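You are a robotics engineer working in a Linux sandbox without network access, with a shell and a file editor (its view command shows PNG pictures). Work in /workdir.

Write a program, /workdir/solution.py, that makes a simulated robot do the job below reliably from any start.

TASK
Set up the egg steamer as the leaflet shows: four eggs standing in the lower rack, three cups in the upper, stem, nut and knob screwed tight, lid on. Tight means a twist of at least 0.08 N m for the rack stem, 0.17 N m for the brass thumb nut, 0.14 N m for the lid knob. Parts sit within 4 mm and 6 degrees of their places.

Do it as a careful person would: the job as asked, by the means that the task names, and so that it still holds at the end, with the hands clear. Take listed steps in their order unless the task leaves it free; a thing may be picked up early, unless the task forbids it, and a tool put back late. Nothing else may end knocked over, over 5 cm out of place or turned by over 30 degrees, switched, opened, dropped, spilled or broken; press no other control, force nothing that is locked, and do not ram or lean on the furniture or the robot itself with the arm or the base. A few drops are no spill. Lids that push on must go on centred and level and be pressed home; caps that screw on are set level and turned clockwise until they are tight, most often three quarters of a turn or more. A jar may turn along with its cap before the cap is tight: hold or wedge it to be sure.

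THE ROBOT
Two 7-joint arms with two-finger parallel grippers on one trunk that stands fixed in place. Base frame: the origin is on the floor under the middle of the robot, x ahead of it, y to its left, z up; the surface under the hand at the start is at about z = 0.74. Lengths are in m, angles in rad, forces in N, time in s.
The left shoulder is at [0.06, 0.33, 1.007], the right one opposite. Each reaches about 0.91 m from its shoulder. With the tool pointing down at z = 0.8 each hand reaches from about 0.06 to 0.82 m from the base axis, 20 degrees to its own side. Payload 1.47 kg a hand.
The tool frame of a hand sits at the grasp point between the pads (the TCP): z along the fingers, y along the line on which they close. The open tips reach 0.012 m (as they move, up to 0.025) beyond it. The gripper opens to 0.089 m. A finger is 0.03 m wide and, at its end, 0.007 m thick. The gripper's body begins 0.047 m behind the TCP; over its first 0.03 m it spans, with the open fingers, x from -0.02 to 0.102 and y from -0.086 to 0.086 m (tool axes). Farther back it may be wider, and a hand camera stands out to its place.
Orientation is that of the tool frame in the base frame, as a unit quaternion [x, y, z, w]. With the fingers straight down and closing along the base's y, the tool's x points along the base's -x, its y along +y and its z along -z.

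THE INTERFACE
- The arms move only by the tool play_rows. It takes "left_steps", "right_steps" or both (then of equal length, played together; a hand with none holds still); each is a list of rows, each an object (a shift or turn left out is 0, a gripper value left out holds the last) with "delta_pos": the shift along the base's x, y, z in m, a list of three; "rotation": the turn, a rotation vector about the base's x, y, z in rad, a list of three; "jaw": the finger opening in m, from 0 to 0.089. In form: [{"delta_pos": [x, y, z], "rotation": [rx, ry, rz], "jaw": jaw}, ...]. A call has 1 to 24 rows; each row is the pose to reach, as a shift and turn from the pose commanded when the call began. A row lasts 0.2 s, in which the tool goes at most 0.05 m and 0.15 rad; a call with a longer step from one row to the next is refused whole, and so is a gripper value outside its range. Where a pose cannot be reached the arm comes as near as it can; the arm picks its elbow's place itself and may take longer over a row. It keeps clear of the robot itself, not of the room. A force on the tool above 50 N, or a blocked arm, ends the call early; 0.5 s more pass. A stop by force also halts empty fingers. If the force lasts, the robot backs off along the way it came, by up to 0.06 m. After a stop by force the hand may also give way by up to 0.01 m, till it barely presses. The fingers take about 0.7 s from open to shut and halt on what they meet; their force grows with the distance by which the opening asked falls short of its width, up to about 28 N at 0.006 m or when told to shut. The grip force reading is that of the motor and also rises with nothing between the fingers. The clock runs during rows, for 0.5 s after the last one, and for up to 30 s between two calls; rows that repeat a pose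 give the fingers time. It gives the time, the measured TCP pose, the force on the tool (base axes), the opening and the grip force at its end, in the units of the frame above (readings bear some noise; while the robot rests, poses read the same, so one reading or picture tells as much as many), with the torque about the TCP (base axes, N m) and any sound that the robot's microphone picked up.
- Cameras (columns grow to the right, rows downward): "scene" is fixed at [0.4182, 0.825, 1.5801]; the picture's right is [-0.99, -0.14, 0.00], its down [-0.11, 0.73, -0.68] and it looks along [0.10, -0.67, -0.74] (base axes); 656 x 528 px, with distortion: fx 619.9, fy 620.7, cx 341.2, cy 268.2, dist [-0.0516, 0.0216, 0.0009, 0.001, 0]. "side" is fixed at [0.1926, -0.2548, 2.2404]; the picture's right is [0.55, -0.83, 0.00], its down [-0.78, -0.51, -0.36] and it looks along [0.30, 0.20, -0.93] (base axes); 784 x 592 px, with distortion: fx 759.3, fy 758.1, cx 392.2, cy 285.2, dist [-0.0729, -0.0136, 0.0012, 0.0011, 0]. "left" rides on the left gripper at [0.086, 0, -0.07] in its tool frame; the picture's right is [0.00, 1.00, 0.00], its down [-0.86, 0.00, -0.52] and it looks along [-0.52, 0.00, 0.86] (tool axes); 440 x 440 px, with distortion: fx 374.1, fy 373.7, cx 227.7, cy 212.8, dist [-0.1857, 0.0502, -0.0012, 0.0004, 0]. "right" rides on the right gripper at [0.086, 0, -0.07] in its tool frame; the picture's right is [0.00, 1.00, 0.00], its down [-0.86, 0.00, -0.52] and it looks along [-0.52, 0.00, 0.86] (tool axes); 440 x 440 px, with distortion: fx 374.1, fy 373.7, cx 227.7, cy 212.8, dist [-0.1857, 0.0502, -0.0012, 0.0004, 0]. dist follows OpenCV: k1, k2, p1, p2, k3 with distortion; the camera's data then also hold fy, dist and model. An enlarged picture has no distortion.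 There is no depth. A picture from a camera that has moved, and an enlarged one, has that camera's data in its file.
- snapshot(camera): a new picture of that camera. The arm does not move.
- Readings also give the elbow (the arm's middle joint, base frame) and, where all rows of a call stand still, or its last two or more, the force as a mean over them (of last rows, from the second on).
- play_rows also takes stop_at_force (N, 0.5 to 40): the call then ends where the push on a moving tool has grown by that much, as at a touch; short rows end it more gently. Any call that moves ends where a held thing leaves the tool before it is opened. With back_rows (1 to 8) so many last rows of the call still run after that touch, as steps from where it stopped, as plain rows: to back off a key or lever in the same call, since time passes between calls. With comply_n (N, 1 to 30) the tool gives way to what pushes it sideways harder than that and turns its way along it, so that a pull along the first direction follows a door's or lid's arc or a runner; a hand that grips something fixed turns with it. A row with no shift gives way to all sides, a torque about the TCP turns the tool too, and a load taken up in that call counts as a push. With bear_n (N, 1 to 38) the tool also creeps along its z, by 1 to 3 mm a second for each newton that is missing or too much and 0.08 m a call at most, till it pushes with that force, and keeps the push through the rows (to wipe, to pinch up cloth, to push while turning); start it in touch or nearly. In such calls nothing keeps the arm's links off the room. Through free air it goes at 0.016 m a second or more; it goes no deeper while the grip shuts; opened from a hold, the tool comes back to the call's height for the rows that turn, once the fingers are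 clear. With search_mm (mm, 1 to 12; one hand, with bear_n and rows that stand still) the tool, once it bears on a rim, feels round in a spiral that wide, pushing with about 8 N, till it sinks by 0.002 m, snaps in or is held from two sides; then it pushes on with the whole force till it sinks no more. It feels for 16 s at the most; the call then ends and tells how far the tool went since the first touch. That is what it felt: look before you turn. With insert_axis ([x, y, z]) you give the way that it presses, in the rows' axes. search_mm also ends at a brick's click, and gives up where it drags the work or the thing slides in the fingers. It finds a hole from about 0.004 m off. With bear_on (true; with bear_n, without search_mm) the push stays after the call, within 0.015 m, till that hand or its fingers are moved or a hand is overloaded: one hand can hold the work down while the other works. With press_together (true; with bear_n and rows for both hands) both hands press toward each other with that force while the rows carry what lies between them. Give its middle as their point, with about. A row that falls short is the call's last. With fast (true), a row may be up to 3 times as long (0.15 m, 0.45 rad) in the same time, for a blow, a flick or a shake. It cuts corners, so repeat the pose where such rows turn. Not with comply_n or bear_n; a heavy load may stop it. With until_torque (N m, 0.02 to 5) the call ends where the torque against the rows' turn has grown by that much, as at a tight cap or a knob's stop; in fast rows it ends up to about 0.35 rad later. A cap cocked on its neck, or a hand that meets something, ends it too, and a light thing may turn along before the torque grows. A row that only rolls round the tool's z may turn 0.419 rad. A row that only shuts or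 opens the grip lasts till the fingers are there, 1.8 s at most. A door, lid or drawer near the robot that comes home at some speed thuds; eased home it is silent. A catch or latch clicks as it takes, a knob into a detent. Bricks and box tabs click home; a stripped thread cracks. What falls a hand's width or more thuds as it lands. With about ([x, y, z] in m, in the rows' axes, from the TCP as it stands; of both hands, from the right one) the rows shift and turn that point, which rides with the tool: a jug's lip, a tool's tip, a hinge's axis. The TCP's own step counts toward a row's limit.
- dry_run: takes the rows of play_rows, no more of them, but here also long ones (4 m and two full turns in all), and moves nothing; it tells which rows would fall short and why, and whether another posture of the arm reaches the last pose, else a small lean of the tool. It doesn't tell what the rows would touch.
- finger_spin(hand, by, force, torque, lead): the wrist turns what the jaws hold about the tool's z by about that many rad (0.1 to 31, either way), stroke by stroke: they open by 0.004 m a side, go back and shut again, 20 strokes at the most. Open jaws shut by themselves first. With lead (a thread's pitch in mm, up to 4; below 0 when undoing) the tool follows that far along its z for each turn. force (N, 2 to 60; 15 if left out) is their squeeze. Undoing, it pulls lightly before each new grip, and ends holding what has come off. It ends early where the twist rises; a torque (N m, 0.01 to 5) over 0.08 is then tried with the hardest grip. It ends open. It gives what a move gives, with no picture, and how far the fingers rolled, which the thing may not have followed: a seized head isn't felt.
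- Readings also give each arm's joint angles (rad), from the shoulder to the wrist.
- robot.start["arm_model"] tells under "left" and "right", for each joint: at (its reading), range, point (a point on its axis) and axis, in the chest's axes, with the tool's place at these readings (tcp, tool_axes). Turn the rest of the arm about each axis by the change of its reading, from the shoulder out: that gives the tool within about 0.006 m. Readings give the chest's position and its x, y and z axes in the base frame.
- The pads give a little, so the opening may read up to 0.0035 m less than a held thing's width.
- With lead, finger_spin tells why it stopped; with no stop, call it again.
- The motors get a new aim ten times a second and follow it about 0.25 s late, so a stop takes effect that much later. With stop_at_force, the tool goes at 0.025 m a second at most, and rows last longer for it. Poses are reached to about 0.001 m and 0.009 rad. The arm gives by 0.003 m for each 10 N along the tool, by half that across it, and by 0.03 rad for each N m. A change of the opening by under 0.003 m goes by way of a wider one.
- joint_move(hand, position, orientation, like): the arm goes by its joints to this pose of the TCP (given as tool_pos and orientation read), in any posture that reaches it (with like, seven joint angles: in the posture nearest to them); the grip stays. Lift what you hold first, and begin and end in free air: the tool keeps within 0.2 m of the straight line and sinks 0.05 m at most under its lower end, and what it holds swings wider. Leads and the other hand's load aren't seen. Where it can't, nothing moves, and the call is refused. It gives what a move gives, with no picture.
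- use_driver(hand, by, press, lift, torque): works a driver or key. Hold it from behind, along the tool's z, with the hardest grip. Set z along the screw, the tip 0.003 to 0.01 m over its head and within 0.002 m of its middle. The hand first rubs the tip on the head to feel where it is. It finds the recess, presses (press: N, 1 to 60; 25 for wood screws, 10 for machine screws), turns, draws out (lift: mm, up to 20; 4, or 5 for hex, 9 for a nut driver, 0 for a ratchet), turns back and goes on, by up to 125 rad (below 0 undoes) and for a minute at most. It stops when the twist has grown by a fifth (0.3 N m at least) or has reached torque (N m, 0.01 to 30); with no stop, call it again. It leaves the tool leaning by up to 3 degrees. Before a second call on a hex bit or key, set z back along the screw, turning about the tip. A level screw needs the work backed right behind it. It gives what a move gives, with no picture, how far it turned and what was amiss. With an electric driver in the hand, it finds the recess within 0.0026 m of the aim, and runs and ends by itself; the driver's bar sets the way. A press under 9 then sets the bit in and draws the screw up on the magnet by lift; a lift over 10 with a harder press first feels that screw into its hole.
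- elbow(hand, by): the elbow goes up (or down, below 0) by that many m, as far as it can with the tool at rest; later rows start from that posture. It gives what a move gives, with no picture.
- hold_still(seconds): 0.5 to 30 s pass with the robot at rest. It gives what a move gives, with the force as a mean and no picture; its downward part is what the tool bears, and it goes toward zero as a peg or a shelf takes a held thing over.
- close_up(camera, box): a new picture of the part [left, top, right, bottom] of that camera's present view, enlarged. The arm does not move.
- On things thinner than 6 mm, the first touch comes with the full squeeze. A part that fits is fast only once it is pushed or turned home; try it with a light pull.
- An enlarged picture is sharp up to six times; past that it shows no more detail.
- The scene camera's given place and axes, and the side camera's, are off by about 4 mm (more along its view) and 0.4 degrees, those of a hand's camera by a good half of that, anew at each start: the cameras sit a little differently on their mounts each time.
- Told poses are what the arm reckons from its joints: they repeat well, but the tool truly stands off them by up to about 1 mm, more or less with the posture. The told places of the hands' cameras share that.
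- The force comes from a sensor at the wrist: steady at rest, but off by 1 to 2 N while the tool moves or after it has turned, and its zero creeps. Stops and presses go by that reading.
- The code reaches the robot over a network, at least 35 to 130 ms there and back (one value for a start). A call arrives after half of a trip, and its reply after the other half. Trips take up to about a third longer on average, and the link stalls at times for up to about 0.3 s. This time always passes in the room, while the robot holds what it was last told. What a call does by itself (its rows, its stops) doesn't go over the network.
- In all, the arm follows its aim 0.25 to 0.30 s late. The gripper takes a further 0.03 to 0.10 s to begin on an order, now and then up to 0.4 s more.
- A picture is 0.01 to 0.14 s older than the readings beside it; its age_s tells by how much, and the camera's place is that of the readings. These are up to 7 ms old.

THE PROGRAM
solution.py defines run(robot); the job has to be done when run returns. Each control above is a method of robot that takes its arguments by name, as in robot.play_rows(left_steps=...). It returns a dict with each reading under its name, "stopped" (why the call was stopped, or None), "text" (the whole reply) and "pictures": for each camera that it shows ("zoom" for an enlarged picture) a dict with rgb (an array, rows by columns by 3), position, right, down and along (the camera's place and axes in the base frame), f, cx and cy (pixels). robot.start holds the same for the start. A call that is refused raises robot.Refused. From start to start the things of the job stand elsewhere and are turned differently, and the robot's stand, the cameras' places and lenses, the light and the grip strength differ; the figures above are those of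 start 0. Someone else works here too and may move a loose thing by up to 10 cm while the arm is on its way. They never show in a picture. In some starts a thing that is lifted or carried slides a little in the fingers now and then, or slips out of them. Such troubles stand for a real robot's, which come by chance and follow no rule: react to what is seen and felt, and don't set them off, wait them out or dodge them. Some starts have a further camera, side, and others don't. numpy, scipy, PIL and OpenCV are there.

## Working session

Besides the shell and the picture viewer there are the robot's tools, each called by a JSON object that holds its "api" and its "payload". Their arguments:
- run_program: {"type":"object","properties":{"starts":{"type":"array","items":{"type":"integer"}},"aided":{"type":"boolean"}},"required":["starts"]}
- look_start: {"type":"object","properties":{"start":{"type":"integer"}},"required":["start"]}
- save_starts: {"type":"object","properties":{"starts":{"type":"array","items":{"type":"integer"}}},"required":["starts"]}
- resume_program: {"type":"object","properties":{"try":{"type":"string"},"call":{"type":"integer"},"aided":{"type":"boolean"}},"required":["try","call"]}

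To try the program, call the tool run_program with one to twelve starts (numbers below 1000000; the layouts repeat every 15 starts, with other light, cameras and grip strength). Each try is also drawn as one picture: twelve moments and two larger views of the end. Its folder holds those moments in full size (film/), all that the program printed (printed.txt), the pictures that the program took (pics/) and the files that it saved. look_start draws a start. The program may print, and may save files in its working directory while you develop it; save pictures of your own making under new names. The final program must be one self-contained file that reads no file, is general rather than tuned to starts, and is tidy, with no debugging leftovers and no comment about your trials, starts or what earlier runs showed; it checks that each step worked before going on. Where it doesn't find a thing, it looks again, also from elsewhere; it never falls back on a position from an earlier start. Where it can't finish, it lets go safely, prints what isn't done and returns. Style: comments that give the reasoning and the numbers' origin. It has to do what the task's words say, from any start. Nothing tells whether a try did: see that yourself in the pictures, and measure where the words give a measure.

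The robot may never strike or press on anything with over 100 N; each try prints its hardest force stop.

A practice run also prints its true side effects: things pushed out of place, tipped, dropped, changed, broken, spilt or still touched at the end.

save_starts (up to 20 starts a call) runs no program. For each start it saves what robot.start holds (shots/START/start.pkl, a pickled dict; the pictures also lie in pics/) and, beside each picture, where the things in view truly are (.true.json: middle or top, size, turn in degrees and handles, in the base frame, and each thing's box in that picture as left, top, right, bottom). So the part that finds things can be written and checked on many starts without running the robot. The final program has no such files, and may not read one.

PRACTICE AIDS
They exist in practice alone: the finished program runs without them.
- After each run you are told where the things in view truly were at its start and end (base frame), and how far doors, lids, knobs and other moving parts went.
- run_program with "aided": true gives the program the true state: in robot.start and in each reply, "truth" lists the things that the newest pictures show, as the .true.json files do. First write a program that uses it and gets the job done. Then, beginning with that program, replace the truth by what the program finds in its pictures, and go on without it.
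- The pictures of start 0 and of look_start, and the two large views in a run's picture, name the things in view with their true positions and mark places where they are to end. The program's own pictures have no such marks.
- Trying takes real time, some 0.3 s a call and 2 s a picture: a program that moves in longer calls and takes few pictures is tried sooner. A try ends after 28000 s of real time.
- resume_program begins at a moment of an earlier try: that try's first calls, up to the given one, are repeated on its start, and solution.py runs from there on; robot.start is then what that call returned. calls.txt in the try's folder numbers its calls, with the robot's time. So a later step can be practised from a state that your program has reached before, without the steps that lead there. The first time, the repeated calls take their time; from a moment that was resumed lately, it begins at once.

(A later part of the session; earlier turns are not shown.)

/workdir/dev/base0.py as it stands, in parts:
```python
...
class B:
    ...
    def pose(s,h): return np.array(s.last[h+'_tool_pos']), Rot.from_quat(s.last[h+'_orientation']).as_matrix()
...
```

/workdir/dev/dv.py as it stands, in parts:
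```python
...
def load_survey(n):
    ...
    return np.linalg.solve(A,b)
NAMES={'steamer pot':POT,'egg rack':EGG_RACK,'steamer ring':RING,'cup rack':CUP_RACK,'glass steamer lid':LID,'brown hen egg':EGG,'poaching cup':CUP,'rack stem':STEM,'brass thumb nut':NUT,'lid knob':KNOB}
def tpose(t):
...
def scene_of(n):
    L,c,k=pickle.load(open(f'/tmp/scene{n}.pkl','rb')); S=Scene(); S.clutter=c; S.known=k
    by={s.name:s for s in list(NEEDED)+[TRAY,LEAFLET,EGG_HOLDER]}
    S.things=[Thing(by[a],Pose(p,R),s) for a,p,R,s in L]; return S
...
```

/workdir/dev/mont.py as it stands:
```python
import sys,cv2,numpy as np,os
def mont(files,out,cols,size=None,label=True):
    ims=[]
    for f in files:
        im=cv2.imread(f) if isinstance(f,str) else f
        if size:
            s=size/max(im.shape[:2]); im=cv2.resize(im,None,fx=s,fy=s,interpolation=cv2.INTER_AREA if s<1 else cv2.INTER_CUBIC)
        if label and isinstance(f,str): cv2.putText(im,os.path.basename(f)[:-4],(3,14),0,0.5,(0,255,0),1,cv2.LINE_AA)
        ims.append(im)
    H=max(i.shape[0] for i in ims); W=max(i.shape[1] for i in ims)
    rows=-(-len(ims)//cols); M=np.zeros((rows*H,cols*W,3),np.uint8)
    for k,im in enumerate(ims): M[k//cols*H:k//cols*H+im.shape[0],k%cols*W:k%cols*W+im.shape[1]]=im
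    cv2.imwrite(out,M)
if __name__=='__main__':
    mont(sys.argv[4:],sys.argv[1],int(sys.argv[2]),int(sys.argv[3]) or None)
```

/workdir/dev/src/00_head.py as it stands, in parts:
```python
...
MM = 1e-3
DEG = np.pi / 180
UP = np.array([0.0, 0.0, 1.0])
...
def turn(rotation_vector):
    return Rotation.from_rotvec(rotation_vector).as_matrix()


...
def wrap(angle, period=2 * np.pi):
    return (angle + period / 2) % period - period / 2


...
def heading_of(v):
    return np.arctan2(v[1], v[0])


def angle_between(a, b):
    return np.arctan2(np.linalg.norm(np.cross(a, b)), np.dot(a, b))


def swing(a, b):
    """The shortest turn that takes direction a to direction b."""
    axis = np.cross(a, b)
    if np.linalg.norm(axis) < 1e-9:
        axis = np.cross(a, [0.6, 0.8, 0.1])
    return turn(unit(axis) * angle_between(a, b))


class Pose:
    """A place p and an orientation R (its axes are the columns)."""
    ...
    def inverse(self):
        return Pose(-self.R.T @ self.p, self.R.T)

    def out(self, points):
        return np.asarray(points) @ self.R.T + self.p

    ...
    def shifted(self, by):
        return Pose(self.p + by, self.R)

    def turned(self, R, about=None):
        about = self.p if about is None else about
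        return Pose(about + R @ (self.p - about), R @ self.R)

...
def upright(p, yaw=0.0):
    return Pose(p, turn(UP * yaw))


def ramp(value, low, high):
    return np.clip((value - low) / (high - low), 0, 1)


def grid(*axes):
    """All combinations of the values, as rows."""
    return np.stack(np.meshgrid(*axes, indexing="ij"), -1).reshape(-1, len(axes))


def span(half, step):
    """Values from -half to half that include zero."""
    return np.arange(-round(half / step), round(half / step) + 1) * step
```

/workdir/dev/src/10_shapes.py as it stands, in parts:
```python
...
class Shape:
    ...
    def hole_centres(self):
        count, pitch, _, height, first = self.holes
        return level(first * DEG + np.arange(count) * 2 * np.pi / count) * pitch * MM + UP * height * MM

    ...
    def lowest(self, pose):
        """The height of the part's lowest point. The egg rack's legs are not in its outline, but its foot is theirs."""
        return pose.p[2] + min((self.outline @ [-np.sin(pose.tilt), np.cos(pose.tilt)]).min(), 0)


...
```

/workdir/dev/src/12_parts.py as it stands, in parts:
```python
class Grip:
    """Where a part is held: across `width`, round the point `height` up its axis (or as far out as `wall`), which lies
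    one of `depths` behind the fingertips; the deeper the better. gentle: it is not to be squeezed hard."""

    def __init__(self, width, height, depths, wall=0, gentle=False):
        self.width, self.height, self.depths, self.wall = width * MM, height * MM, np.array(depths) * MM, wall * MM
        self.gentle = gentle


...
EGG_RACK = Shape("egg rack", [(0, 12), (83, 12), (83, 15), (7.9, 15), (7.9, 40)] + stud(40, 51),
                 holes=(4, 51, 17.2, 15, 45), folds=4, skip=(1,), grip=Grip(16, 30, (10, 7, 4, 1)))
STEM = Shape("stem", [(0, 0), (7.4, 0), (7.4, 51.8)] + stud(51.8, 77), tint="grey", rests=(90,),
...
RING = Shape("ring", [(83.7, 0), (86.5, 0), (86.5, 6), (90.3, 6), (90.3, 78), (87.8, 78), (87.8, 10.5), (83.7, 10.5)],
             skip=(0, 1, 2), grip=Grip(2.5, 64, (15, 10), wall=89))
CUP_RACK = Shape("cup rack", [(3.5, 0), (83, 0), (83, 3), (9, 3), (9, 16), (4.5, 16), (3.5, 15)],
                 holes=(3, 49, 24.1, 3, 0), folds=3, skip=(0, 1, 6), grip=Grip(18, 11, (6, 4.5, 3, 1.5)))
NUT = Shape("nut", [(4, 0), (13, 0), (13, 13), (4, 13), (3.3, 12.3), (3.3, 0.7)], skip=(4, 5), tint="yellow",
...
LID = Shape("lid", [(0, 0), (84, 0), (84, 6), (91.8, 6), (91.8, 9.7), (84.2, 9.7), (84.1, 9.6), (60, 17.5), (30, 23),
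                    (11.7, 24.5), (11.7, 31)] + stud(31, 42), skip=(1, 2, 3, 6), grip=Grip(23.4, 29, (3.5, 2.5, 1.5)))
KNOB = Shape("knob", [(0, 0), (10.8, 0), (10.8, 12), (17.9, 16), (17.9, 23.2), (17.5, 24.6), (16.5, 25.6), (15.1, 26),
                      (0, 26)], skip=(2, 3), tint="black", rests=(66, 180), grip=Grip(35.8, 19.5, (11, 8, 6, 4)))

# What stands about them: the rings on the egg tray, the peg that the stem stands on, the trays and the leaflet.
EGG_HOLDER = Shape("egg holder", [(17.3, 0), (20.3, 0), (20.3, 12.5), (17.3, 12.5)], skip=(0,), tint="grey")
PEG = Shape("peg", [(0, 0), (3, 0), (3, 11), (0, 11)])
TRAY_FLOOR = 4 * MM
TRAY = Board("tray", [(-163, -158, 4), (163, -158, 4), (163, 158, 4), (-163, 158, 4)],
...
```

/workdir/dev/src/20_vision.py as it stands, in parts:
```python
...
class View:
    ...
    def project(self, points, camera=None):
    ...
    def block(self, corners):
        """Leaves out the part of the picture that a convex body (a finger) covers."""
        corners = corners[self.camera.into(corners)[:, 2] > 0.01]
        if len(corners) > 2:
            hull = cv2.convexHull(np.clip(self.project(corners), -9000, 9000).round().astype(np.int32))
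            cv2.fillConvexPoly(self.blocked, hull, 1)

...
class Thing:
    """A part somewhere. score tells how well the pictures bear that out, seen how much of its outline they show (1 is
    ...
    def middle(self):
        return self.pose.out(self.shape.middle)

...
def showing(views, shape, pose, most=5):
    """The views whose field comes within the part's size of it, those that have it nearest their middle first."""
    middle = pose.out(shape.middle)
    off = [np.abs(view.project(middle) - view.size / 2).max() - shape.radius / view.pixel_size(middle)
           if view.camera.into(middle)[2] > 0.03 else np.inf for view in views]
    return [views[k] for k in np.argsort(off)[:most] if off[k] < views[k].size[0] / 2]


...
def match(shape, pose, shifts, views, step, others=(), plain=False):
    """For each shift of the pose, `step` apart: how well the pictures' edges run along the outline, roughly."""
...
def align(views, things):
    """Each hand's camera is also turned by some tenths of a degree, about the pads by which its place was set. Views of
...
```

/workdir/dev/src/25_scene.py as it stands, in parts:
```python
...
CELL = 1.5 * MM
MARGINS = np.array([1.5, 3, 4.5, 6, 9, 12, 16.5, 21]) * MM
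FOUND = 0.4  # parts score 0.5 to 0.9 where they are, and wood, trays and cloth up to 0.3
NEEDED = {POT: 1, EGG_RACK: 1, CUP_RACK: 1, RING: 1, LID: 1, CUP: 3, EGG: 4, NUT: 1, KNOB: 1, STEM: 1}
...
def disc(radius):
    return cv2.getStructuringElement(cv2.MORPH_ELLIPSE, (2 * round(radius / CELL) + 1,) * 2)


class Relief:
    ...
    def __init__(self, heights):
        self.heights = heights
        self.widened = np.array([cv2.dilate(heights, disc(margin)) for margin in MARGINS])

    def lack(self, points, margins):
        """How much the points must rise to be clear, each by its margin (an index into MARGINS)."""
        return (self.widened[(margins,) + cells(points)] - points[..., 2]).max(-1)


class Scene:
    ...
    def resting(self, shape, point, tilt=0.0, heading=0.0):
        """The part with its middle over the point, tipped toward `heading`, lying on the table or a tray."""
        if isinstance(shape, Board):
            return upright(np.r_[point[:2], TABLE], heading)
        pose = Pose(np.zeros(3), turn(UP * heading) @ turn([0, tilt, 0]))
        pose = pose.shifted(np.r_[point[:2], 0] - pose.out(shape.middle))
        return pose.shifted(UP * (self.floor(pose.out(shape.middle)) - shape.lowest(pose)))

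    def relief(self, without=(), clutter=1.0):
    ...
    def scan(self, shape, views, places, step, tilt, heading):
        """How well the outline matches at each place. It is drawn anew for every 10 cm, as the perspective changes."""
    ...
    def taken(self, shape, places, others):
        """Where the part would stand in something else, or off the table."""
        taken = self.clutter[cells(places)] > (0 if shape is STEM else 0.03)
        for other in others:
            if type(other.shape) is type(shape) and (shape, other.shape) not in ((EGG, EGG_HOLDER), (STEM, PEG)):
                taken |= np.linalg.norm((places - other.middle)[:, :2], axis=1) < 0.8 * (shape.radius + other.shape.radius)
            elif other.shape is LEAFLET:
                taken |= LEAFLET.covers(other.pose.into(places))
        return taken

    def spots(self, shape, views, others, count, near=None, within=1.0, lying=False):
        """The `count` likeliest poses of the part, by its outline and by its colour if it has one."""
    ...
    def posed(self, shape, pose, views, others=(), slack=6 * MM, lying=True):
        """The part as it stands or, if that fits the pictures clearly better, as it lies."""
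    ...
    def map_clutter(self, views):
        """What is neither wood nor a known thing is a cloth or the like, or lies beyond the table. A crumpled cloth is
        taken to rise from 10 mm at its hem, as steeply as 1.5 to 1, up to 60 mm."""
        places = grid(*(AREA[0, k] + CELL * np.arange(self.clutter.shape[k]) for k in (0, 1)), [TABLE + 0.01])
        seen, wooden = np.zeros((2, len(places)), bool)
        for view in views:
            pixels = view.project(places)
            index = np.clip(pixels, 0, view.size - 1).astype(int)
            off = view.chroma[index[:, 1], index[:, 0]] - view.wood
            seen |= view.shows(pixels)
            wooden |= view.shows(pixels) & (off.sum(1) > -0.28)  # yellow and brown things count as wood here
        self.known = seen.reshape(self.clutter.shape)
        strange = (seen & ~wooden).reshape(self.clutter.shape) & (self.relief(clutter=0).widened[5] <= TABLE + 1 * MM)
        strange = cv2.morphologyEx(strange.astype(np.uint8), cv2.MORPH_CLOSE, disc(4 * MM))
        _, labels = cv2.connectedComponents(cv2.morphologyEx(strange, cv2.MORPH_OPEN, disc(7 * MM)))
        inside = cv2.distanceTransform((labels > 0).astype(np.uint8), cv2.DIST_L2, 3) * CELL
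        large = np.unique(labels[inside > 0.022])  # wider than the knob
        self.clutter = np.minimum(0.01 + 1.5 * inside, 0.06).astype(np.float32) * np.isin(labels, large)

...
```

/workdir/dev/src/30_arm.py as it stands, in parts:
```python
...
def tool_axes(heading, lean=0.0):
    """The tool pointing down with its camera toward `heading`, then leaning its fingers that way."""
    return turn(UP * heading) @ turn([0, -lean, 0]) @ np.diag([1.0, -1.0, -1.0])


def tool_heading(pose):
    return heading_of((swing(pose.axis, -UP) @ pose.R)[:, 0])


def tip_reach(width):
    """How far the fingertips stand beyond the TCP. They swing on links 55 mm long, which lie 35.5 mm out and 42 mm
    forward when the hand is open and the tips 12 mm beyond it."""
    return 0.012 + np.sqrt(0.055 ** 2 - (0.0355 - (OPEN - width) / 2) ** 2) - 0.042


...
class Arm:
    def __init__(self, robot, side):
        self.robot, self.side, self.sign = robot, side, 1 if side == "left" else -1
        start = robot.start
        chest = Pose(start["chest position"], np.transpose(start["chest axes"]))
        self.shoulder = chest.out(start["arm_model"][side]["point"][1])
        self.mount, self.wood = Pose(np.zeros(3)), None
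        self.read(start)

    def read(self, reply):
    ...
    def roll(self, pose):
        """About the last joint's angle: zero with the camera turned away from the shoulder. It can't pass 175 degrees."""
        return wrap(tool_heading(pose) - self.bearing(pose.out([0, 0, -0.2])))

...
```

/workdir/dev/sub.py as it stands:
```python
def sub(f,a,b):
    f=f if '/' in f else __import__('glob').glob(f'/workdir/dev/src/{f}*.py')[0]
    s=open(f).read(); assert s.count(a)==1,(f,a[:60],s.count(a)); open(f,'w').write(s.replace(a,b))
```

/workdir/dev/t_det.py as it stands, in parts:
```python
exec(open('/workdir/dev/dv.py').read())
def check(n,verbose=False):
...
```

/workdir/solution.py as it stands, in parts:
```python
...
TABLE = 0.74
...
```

```bash
cd /workdir && cat > /tmp/q.py <<'P'
exec(open('/workdir/dev/dv.py').read())
for n in (24,19,23):
    sh=STEM
    arms,V,T=load_survey(n); S=scene_of(n); t=[x for x in T if x['name']=='rack stem'][0]; c=np.array(t['centre'])
    S.things=[x for x in S.things if x.shape is not sh]
    align(V,[x for x in S.things if x.shape.radius>0.05 and x.shape in NEEDED])
    pl=grid(span(0.0075,0.0025),span(0.0075,0.0025),[0.])+[c[0],c[1],0]
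    print(n,S.scan(sh,V,pl,0.0025,0,0).max(), [ (v.side,v.tag,v.project(c).round()) for v in showing(V,sh,S.resting(sh,c),3)])
    for p in S.spots(sh,V,S.things,6): print('  ',p.p.round(3),match(sh,p,np.zeros((1,3)),V,0.0025,plain=True).round(2),len(showing(V,sh,p,3)))
P
python3 /tmp/q.py
```

```text
24 0.15371907038553193 [('right', 'survey', array([214., 163.]))]
   [ 0.87 -0.23  0.74] [0.19] 3
   [ 0.55 -0.45  0.74] [0.09] 2
   [0.85 0.19 0.74] [0.17] 3
   [ 0.69 -0.15  0.74] [0.16] 3
   [ 0.56 -0.01  0.74] [0.14] 3
   [0.84 0.68 0.74] [0.16] 1
19 0.19816586191401792 [('right', 'survey', array([213., 164.])), ('right', 'survey', array([446., 169.]))]
   [ 0.68 -0.15  0.74] [0.2] 3
   [ 0.77 -0.4   0.74] [0.2] 2
   [0.72 0.41 0.74] [0.18] 3
   [ 0.54 -0.45  0.74] [0.08] 2
   [ 0.95 -0.24  0.74] [0.16] 2
   [0.84 0.19 0.74] [0.18] 3
23 0.2437519365037989 [('right', 'survey', array([172., 159.])), ('right', 'survey', array([409., 166.])), ('right', 'survey', array([439.,  -7.]))]
   [ 0.77 -0.35  0.74] [0.24] 3
   [ 0.86 -0.18  0.74] [0.18] 3
   [0.85 0.24 0.74] [0.18] 3
   [0.56 0.03 0.74] [0.14] 3
   [0.57 0.01 0.74] [0.16] 3
   [0.88 0.24 0.74] [0.16] 3
```

```bash
cd /workdir && python3 - <<'P'
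import sys; sys.path.insert(0,'/workdir/dev')
from sub import sub
sub('25','''            blurred = cv2.GaussianBlur(view.tint(shape.tint) * (view.blocked == 0), (0, 0), 0.4 * size)
''','''            tint = view.tint(shape.tint) * (view.blocked == 0)
            if shape is STEM:  # grey like the trays and seen nearly end on, but it glints
                tint = tint * view.specks(5 * size)
            blurred = cv2.GaussianBlur(tint, (0, 0), 0.4 * size)
''')
sub('20','''    def project(self, points, camera=None):''','''    def specks(self, size):
        """How much each pixel differs in brightness from most of those within `size` pixels, from 0 to 1."""
        light = (45 * self.light).astype(np.uint8)
        return ramp(cv2.absdiff(light, cv2.medianBlur(light, int(size) | 1)) / np.float32(45), 0.06, 0.25)

    def project(self, points, camera=None):''')
P
cat > /tmp/q.py <<'P'
exec(open('/workdir/dev/dv.py').read())
for n in map(int,sys.argv[1:]):
    sh=STEM
    arms,V,T=load_survey(n); S=scene_of(n); t=[x for x in T if x['name']=='rack stem'][0]; c=np.array(t['centre'])
    S.things=[x for x in S.things if x.shape is not sh]
    align(V,[x for x in S.things if x.shape.radius>0.05 and x.shape in NEEDED])
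    for view, leaflet in itertools.product(V, S.all(LEAFLET)): view.block(leaflet.pose.out(LEAFLET.corners))
    L=S.spots(sh,V,S.things,10)
    print(n,' '.join(('*' if np.linalg.norm((p.p-c)[:2])<0.015 else '')+f"{S.posed(sh,p,V,S.things,lying=False).score:.2f}" for p in L))
P
(OMP_NUM_THREADS=1 python3 /tmp/q.py 16 17 18 19 20 21 22 23 & OMP_NUM_THREADS=1 python3 /tmp/q.py 24 25 26 27 28 29 30; wait) | sort
```

```text
16 *0.49 0.08 0.12 0.16 0.21 0.20 0.11 0.25 0.16 0.10
17 *0.48 0.18 0.26 0.10 0.13 0.14 0.18 0.16 0.11 0.14
18 *0.54 0.16 0.21 0.12 0.11 0.12 0.14 0.05 0.11 0.13
19 0.14 0.17 *0.35 0.14 0.20 0.21 0.14 0.17 0.08 0.14
20 *0.49 0.18 0.12 0.13 0.16 0.09 0.09 0.14 0.15 0.14
21 *0.55 0.12 0.18 0.12 0.07 0.14 0.18 0.08 0.17 0.12
22 *0.39 0.12 0.11 0.11 0.13 0.21 0.16 0.14 0.16 0.14
23 *0.38 0.21 0.15 0.16 0.11 0.15 0.11 0.16 0.12 0.11
24 0.23 0.21 0.17 *0.46 0.17 0.14 0.16 0.17 0.11 0.18
25 *0.41 0.20 0.25 0.11 0.19 0.14 0.11 0.09 0.17 0.16
26 *0.42 0.21 0.10 0.15 0.11 0.10 0.21 0.13 0.16 0.10
27 *0.42 0.22 0.22 0.21 0.11 0.12 0.16 0.13 0.19 0.15
28 *0.50 0.17 0.18 0.19 0.23 0.16 0.18 0.09 0.15 0.21
29 *0.55 0.17 0.17 0.19 0.11 0.24 0.13 0.11 0.15 0.16
30 *0.48 0.14 0.14 0.21 0.10 0.08 0.12 0.08 0.17 0.13
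```

```bash
cd /workdir && cat > dev/src/35_plan.py <<'P'
# ---------------------------------------------------------------------------------------------------------------
# Choosing how to hold a part: the same hold has to fit where it lies and where it goes.
# ---------------------------------------------------------------------------------------------------------------

GAPS = np.array([3.5, 6, 10]) * MM  # between a pad and the part, where it is tight, fair and roomy
WIDE = len(MARGINS) - 1
HEADINGS = np.arange(24) * np.pi / 12
LONGEST, MOST_ROLL = 0.638, 2.65  # a little short of the straight arm and of the last joint's stops


def finger_boxes(width):
    """Pad, rib and three steps of the links, as ranges along the tool's axes (mm; out from the pad's face and back from
    its tip), each with the index of its margin. They are measured in pictures that one hand took of the other."""
    half, tip = width / 2 / MM, tip_reach(width) / MM
    finger = [((-15, 15), (0, 7), (-38, 0), 0), ((-8.5, 8.5), (7, 14), (-40, -11), 0), ((-16, 16), (0, 24), (-53, -40), 2),
              ((-16, 16), (0, 38), (-66, -53), 2), ((-16, 16), (0, min(52, 86 - half)), (-85, -66), 2)]
    return [(np.array([x, side * np.add(y, half), np.add(z, tip)]) * MM, margin)
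            for x, y, z, margin in finger for side in (-1, 1)]


# The palm, the body, its plug, the camera with its strut, the flange, and the wrist, which may bulge to any side.
BODY_BOXES = [(np.array(box) * MM, margin) for *box, margin in (
    ((-22, 28), (-52, 52), (-80, -47), 3), ((-37, 37), (-52, 52), (-148, -80), 3), ((-55, -32), (-16, 16), (-118, -80), 3),
    ((73, 107), (-14, 14), (-98, -63), 3), ((28, 73), (-12, 12), (-98, -66), 3), ((-38, 38), (-38, 38), (-178, -148), 4),
    ((-90, 90), (-90, 90), (-240, -235), 5))]


@functools.lru_cache(None)
def hand_points(*widths):
    """Points on the hand at these openings, and their margins. They lie closely enough that no wall, widened by that
    margin, slips between them."""
    points, margins = [], []
    for box, margin in BODY_BOXES + [box for width in widths for box in finger_boxes(width)]:
        counts = np.ceil(np.abs(box[:, 1] - box[:, 0]) / (2 * MARGINS[margin] + 2 * MM)).astype(int) + 1
        filled = grid(*(np.linspace(*ends, count) for ends, count in zip(box, counts)))
        points.append(filled[np.isclose(filled[..., None], box).any((1, 2))])
        margins.append(np.full(len(points[-1]), margin))
    return np.vstack(points), np.concatenate(margins)


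def room(tools, width, relief):
    """For each pose of the tool: the index of the widest of GAPS by which it can open there, or -1. The margins grow
    with the gap."""
    result = np.full(len(tools), -1)
    for index, gap in enumerate(GAPS):
        points, margins = hand_points(width, width + 2 * gap)
        for k in np.flatnonzero(result == index - 1):
            result[k] += relief.lack(tools[k].out(points), margins + index) <= 0
    return result


def strain(arm, tool):
    """How awkward the pose is for this arm, where 1 is about as bad as 15 degrees of lean; infinite if it can't, or would
    come near the other hand. The hand has to get there from above."""
    stretch = max(arm.stretch(tool), arm.stretch(tool.shifted(0.08 * UP)))
    across = -arm.sign * tool.p[1]
    if stretch > LONGEST or across > 0.2 or abs(arm.roll(tool)) > MOST_ROLL:
        return np.inf
    return (ramp(stretch, LONGEST - 0.025, LONGEST) + 3 * ramp(-stretch, -0.3, -0.15) + 2 * ramp(across, 0, 0.2)
            + 0.15 * arm.roll(tool) ** 2 + angle_between(tool.axis, -UP) / (15 * DEG) + 10 * abs(tool.R[2, 1]))


def costs(arms, tools, width, relief):
    """For each arm and pose of the tool its cost, and for each pose its gap."""
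    cost = np.array([[strain(arm, tool) for tool in tools] for arm in arms])
    fits, usable = np.full(len(tools), -1), np.flatnonzero(np.isfinite(cost).any(0))
    fits[usable] = room([tools[k] for k in usable], width, relief)
    return cost + np.array([3, 1, 0, np.inf])[fits], GAPS[fits]


class Place:
    """Where a part goes: `offset` in the frame of the thing that carries it. `entry` is how far above that it begins to
    engage, and `thread` how much of this is left to the thread."""

    def __init__(self, on, offset, entry=0.0, thread=0.0, yaw=0.0):
        self.on, self.offset, self.entry, self.thread, self.yaw = on, np.array(offset), entry * MM, thread * MM, yaw

    @property
    def pose(self):
        return upright(self.on.pose.out(self.offset), self.yaw)


class Plan:
    """An arm, and its tool's poses and the pads' gaps for taking the thing and for setting it down at the place."""

    def __init__(self, cost, arm, thing, place, tools, gaps):
        self.cost, self.arm, self.thing, self.place = cost, arm, thing, place
        self.take, self.put = tools
        self.take_opening, self.put_opening = thing.shape.grip.width + 2 * np.array(gaps)
        self.held = self.take.inverse() @ thing.pose
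        self.aim = self.put @ self.held


def holds(shape, leans):
    """The ways to hold the upright part, the best first: their cost, lean, and the tool's pose in the part's frame. A
    leaning pad's lower corner would hit the ground, so the part may also be held toward that corner."""
    grip, found = shape.grip, []
    for lean, offset, (rank, depth), wall in itertools.product(leans, (0, 5, 9), enumerate(grip.depths),
                                                               {grip.wall, -grip.wall}):
        axes = tool_axes(0, lean)
        tool = Pose([0, wall, grip.height] - axes @ [-np.sign(lean) * offset * MM, 0, tip_reach(grip.width) - depth], axes)
        if (lean or not offset) and tool.out(hand_points(grip.width)[0])[:, 2].min() >= grip.floor:
            found.append((0.7 * rank + (offset / 7) ** 2, lean, tool))
    return sorted(found, key=lambda hold: hold[0] + abs(hold[1]) / (15 * DEG))


def plan_move(arms, thing, place, relief, final, limit=np.inf):
    """The cheapest way, if it costs less than `limit`, to take the thing and stand it at the place. A fallen thing may
    need more turning than one hold allows; at a place that isn't final it may then be left partly righted."""
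    shape, best = thing.shape, None
    frame = Pose(thing.pose.p, swing(UP, thing.pose.axis) @ turn(UP * heading_of(thing.pose.axis)))
    goal = upright(place.pose.p, frame.yaw + place.yaw - thing.pose.yaw)
    shifts = np.arange(len(HEADINGS))
    barred = np.where((shifts - shifts[:, None]) * shape.folds % len(HEADINGS), np.inf, 0)  # a rack's holes have places
    most = 37.5 * DEG if final else 52.5 * DEG + thing.pose.tilt
    for base, lean, hold in holds(shape, span(most, 7.5 * DEG)):
        left = lean - np.clip(lean, -30 * DEG, 52.5 * DEG)
        if left and (final or abs(left) > thing.pose.tilt - 30 * DEG):
            continue
        base += abs(left) / (5 * DEG)
        if base + abs(lean - left) / (15 * DEG) >= limit:
            continue
        takes = [frame @ upright([0, 0, 0], heading) @ hold for heading in HEADINGS]
        take_cost, take_gaps = costs(arms, takes, shape.grip.width, relief)
        if base + take_cost.min() >= limit:
            continue
        tipped = Pose(np.zeros(3)).turned(turn([0, left, 0]), shape.middle)
        tipped = tipped.shifted(-UP * shape.lowest(tipped))
        puts = [goal @ upright([0, 0, 0], heading) @ tipped @ hold for heading in HEADINGS]
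        put_cost, put_gaps = costs(arms, puts, shape.grip.width, relief)
        total = base + take_cost[:, :, None] + put_cost[:, None, :] + barred
        total += np.array([0.5 * arm.parked for arm in arms])[:, None, None]
        a, i, j = np.unravel_index(total.argmin(), total.shape)
        if total[a, i, j] < limit:
            limit = total[a, i, j]
            best = Plan(limit, arms[a], thing, place, (takes[i], puts[j]), (take_gaps[i], put_gaps[j]))
    return best
P
python3 - <<'P'
import sys; sys.path.insert(0,'/workdir/dev')
from sub import sub
sub('12','''    one of `depths` behind the fingertips; the deeper the better. gentle: it is not to be squeezed hard."""

    def __init__(self, width, height, depths, wall=0, gentle=False):
        self.width, self.height, self.depths, self.wall = width * MM, height * MM, np.array(depths) * MM, wall * MM
        self.gentle = gentle
''','''    one of `depths` behind the fingertips; the deeper the better. The hand stays above `floor`, to clear the part's own
    plate. gentle: it is not to be squeezed hard."""

    def __init__(self, width, height, depths, wall=0, floor=-np.inf, gentle=False):
        self.width, self.height, self.depths, self.wall = width * MM, height * MM, np.array(depths) * MM, wall * MM
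        self.floor, self.gentle = floor * MM, gentle
''')
sub('12','Grip(16, 30, (10, 7, 4, 1))','Grip(16, 30, (10, 7, 4, 1), floor=17)')
sub('12','Grip(2.5, 64, (15, 10), wall=89)','Grip(2.5, 64, (15, 10), wall=89, floor=40)')
sub('12','Grip(18, 11, (6, 4.5, 3, 1.5))','Grip(18, 11, (6, 4.5, 3, 1.5), floor=4.5)')
sub('12','''skip=(1, 2, 3, 6), grip=Grip(23.4, 29, (3.5, 2.5, 1.5)))''','''skip=(1, 2, 3, 6),
            grip=Grip(23.4, 29, (3.5, 2.5, 1.5), floor=24.8))''')
sub('12','''PEG = Shape("peg", [(0, 0), (3, 0), (3, 11), (0, 11)])
''','')
sub('12','''the rings on the egg tray, the peg that the stem stands on, the trays''','''the rings on the egg tray, the trays''')
sub('25','''(shape, other.shape) not in ((EGG, EGG_HOLDER), (STEM, PEG))''','''(shape, other.shape) != (EGG, EGG_HOLDER)''')
sub('25','''MARGINS = np.array([1.5, 3, 4.5, 6, 9, 12, 16.5, 21]) * MM
''','''MARGINS = np.array([1.5, 3, 4.5, 6, 9, 12, 16.5, 21]) * MM  # kept to the sides, and with each of them, above:
HEADROOMS = np.array([1, 1, 1, 4, 6, 9, 12, 18]) * MM
''')
sub('25','''np.array([cv2.dilate(heights, disc(margin)) for margin in MARGINS])''','''np.array([cv2.dilate(heights, disc(margin)) + np.float32(headroom)
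                                 for margin, headroom in zip(MARGINS, HEADROOMS)])''')
sub('25','''widened[5] <= TABLE + 1 * MM)''','''widened[5] < TABLE + HEADROOMS[5] + MM)''')
sub('30','''        self.mount, self.wood = Pose(np.zeros(3)), None
''','''        self.mount, self.wood, self.parked = Pose(np.zeros(3)), None, False
''')
P
cat > dev/t_plan.py <<'P'
exec(open('/workdir/dev/dv.py').read())
def show(p):
    if p is None: return 'none'
    f=lambda t:f"h{np.degrees(tool_heading(t)):.0f} l{np.degrees(angle_between(t.axis,-UP)):.0f}"
    g=p.held.out([0,0,p.thing.shape.grip.height])
    return f"{p.arm.side[0]} c{p.cost:.1f} {f(p.take)} > {f(p.put)} off{g[0]*1e3:.0f} d{(tip_reach(p.thing.shape.grip.width)-g[2])*1e3:.1f} gaps{(p.take_opening-p.thing.shape.grip.width)*500:.0f},{(p.put_opening-p.thing.shape.grip.width)*500:.0f} t{np.degrees(p.aim.tilt):.0f}"
for n in map(int,sys.argv[1:]):
    arms,V,T=load_survey(n); S=scene_of(n); A=list(arms.values()); pot=S.all(POT)[0]; yaw=wrap(pot.pose.yaw,np.pi); done=[]; out=[]
    def go(sh,place):
        L=[t for t in S.all(sh) if t not in done]
        if not L: out.append('no '+sh.name); return
        t=min(L,key=lambda t:t.pose.tilt); t0=time.time(); rel=S.relief([t]); p=plan_move(A,t,place,rel,True)
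        if p is None or p.cost>4 or n==16:
            s=f"{sh.name} {t.middle[:2]} tilt{np.degrees(t.pose.tilt):.0f}: {show(p)}"
            if p is None or p.cost>7:
                q=plan_move(A,t,Place(Thing(sh,upright([0.42,0.12*np.sign(t.middle[1]),0.74])),[0,0,0]),rel,False); s+=' | relay '+show(q)
            out.append(s+f" {time.time()-t0:.1f}s")
        t.pose=place.pose; done.append(t); return t
    r=go(EGG_RACK,Place(pot,[0,0,.005],yaw=yaw)); s=go(STEM,Place(r,[0,0,.0405])) or Thing(STEM,upright(r.pose.p+UP*.0405))
    for h in EGG_RACK.hole_centres(): go(EGG,Place(r,h-UP*0.0096))
    g=go(RING,Place(pot,[0,0,.046])); c=go(CUP_RACK,Place(s,[0,0,.0518],yaw=yaw)); go(NUT,Place(c,[0,0,.016]))
    for h in CUP_RACK.hole_centres(): go(CUP,Place(c,h-UP*0.0155))
    l=go(LID,Place(g,[0,0,.072])); go(KNOB,Place(l,[0,0,.031]))
    print(n,'\n   '.join(out),flush=True)
P
OMP_NUM_THREADS=1 python3 dev/t_plan.py 16 19
```

```text
16 egg rack [0.58 0.28] tilt0: l c1.8 h-32 l8 > h-31 l7 off-0 d10.0 gaps10,10 t0 0.6s
   stem [ 0.78 -0.45] tilt0: r c1.5 h-15 l7 > h30 l7 off-0 d14.0 gaps10,10 t0 0.2s
   egg [0.6  0.09] tilt0: r c3.5 h45 l0 > h45 l0 off0 d6.0 gaps10,10 t0 1.9s
   egg [0.6  0.15] tilt0: l c2.9 h-15 l7 > h-15 l7 off-5 d13.0 gaps10,6 t0 1.6s
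   egg [0.43 0.05] tilt0: r c2.9 h45 l7 > h-120 l8 off5 d13.0 gaps10,10 t0 1.2s
   egg [0.41 0.18] tilt0: r c3.1 h60 l7 > h-45 l7 off-0 d13.0 gaps10,10 t0 1.1s
   ring [ 0.72 -0.29] tilt0: r c0.0 h0 l0 > h15 l0 off0 d15.0 gaps10,10 t0 0.1s
   cup rack [0.72 0.14] tilt0: l c3.3 h-60 l7 > h-59 l8 off-0 d4.5 gaps10,10 t0 0.5s
   nut [ 0.85 -0.35] tilt0: r c5.4 h0 l22 > h30 l22 off-5 d3.5 gaps10,10 t0 0.4s
   cup [0.71 0.33] tilt0: l c7.3 h0 l22 > h0 l22 off-5 d1.0 gaps10,10 t0 | relay l c0.0 h0 l0 > h-30 l0 off0 d10.0 gaps10,10 t0 2.0s
   cup [0.77 0.27] tilt0: l c2.7 h0 l7 > h-60 l7 off-0 d3.0 gaps10,10 t0 0.6s
   cup [ 0.43 -0.24] tilt0: r c0.8 h15 l0 > h60 l0 off0 d4.0 gaps10,10 t0 0.2s
   lid [ 0.58 -0.41] tilt0: r c0.0 h-15 l0 > h30 l0 off0 d3.5 gaps10,10 t0 0.1s
   knob [ 0.92 -0.45] tilt0: none | relay r c8.8 h-15 l52 > h-30 l52 off-0 d8.0 gaps10,10 t0 0.5s
19 egg [0.5  0.18] tilt33: r c8.4 h121 l33 > h-45 l0 off-0 d6.0 gaps10,10 t0 | relay l c3.6 h-44 l3 > h-30 l30 off-0 d8.5 gaps10,10 t0 3.2s
   nut [ 0.86 -0.46] tilt0: r c6.8 h-15 l30 > h30 l30 off-9 d5.0 gaps10,10 t0 0.3s
   cup [0.78 0.37] tilt0: l c5.0 h0 l15 > h-15 l15 off0 d1.0 gaps10,10 t0 1.1s
```

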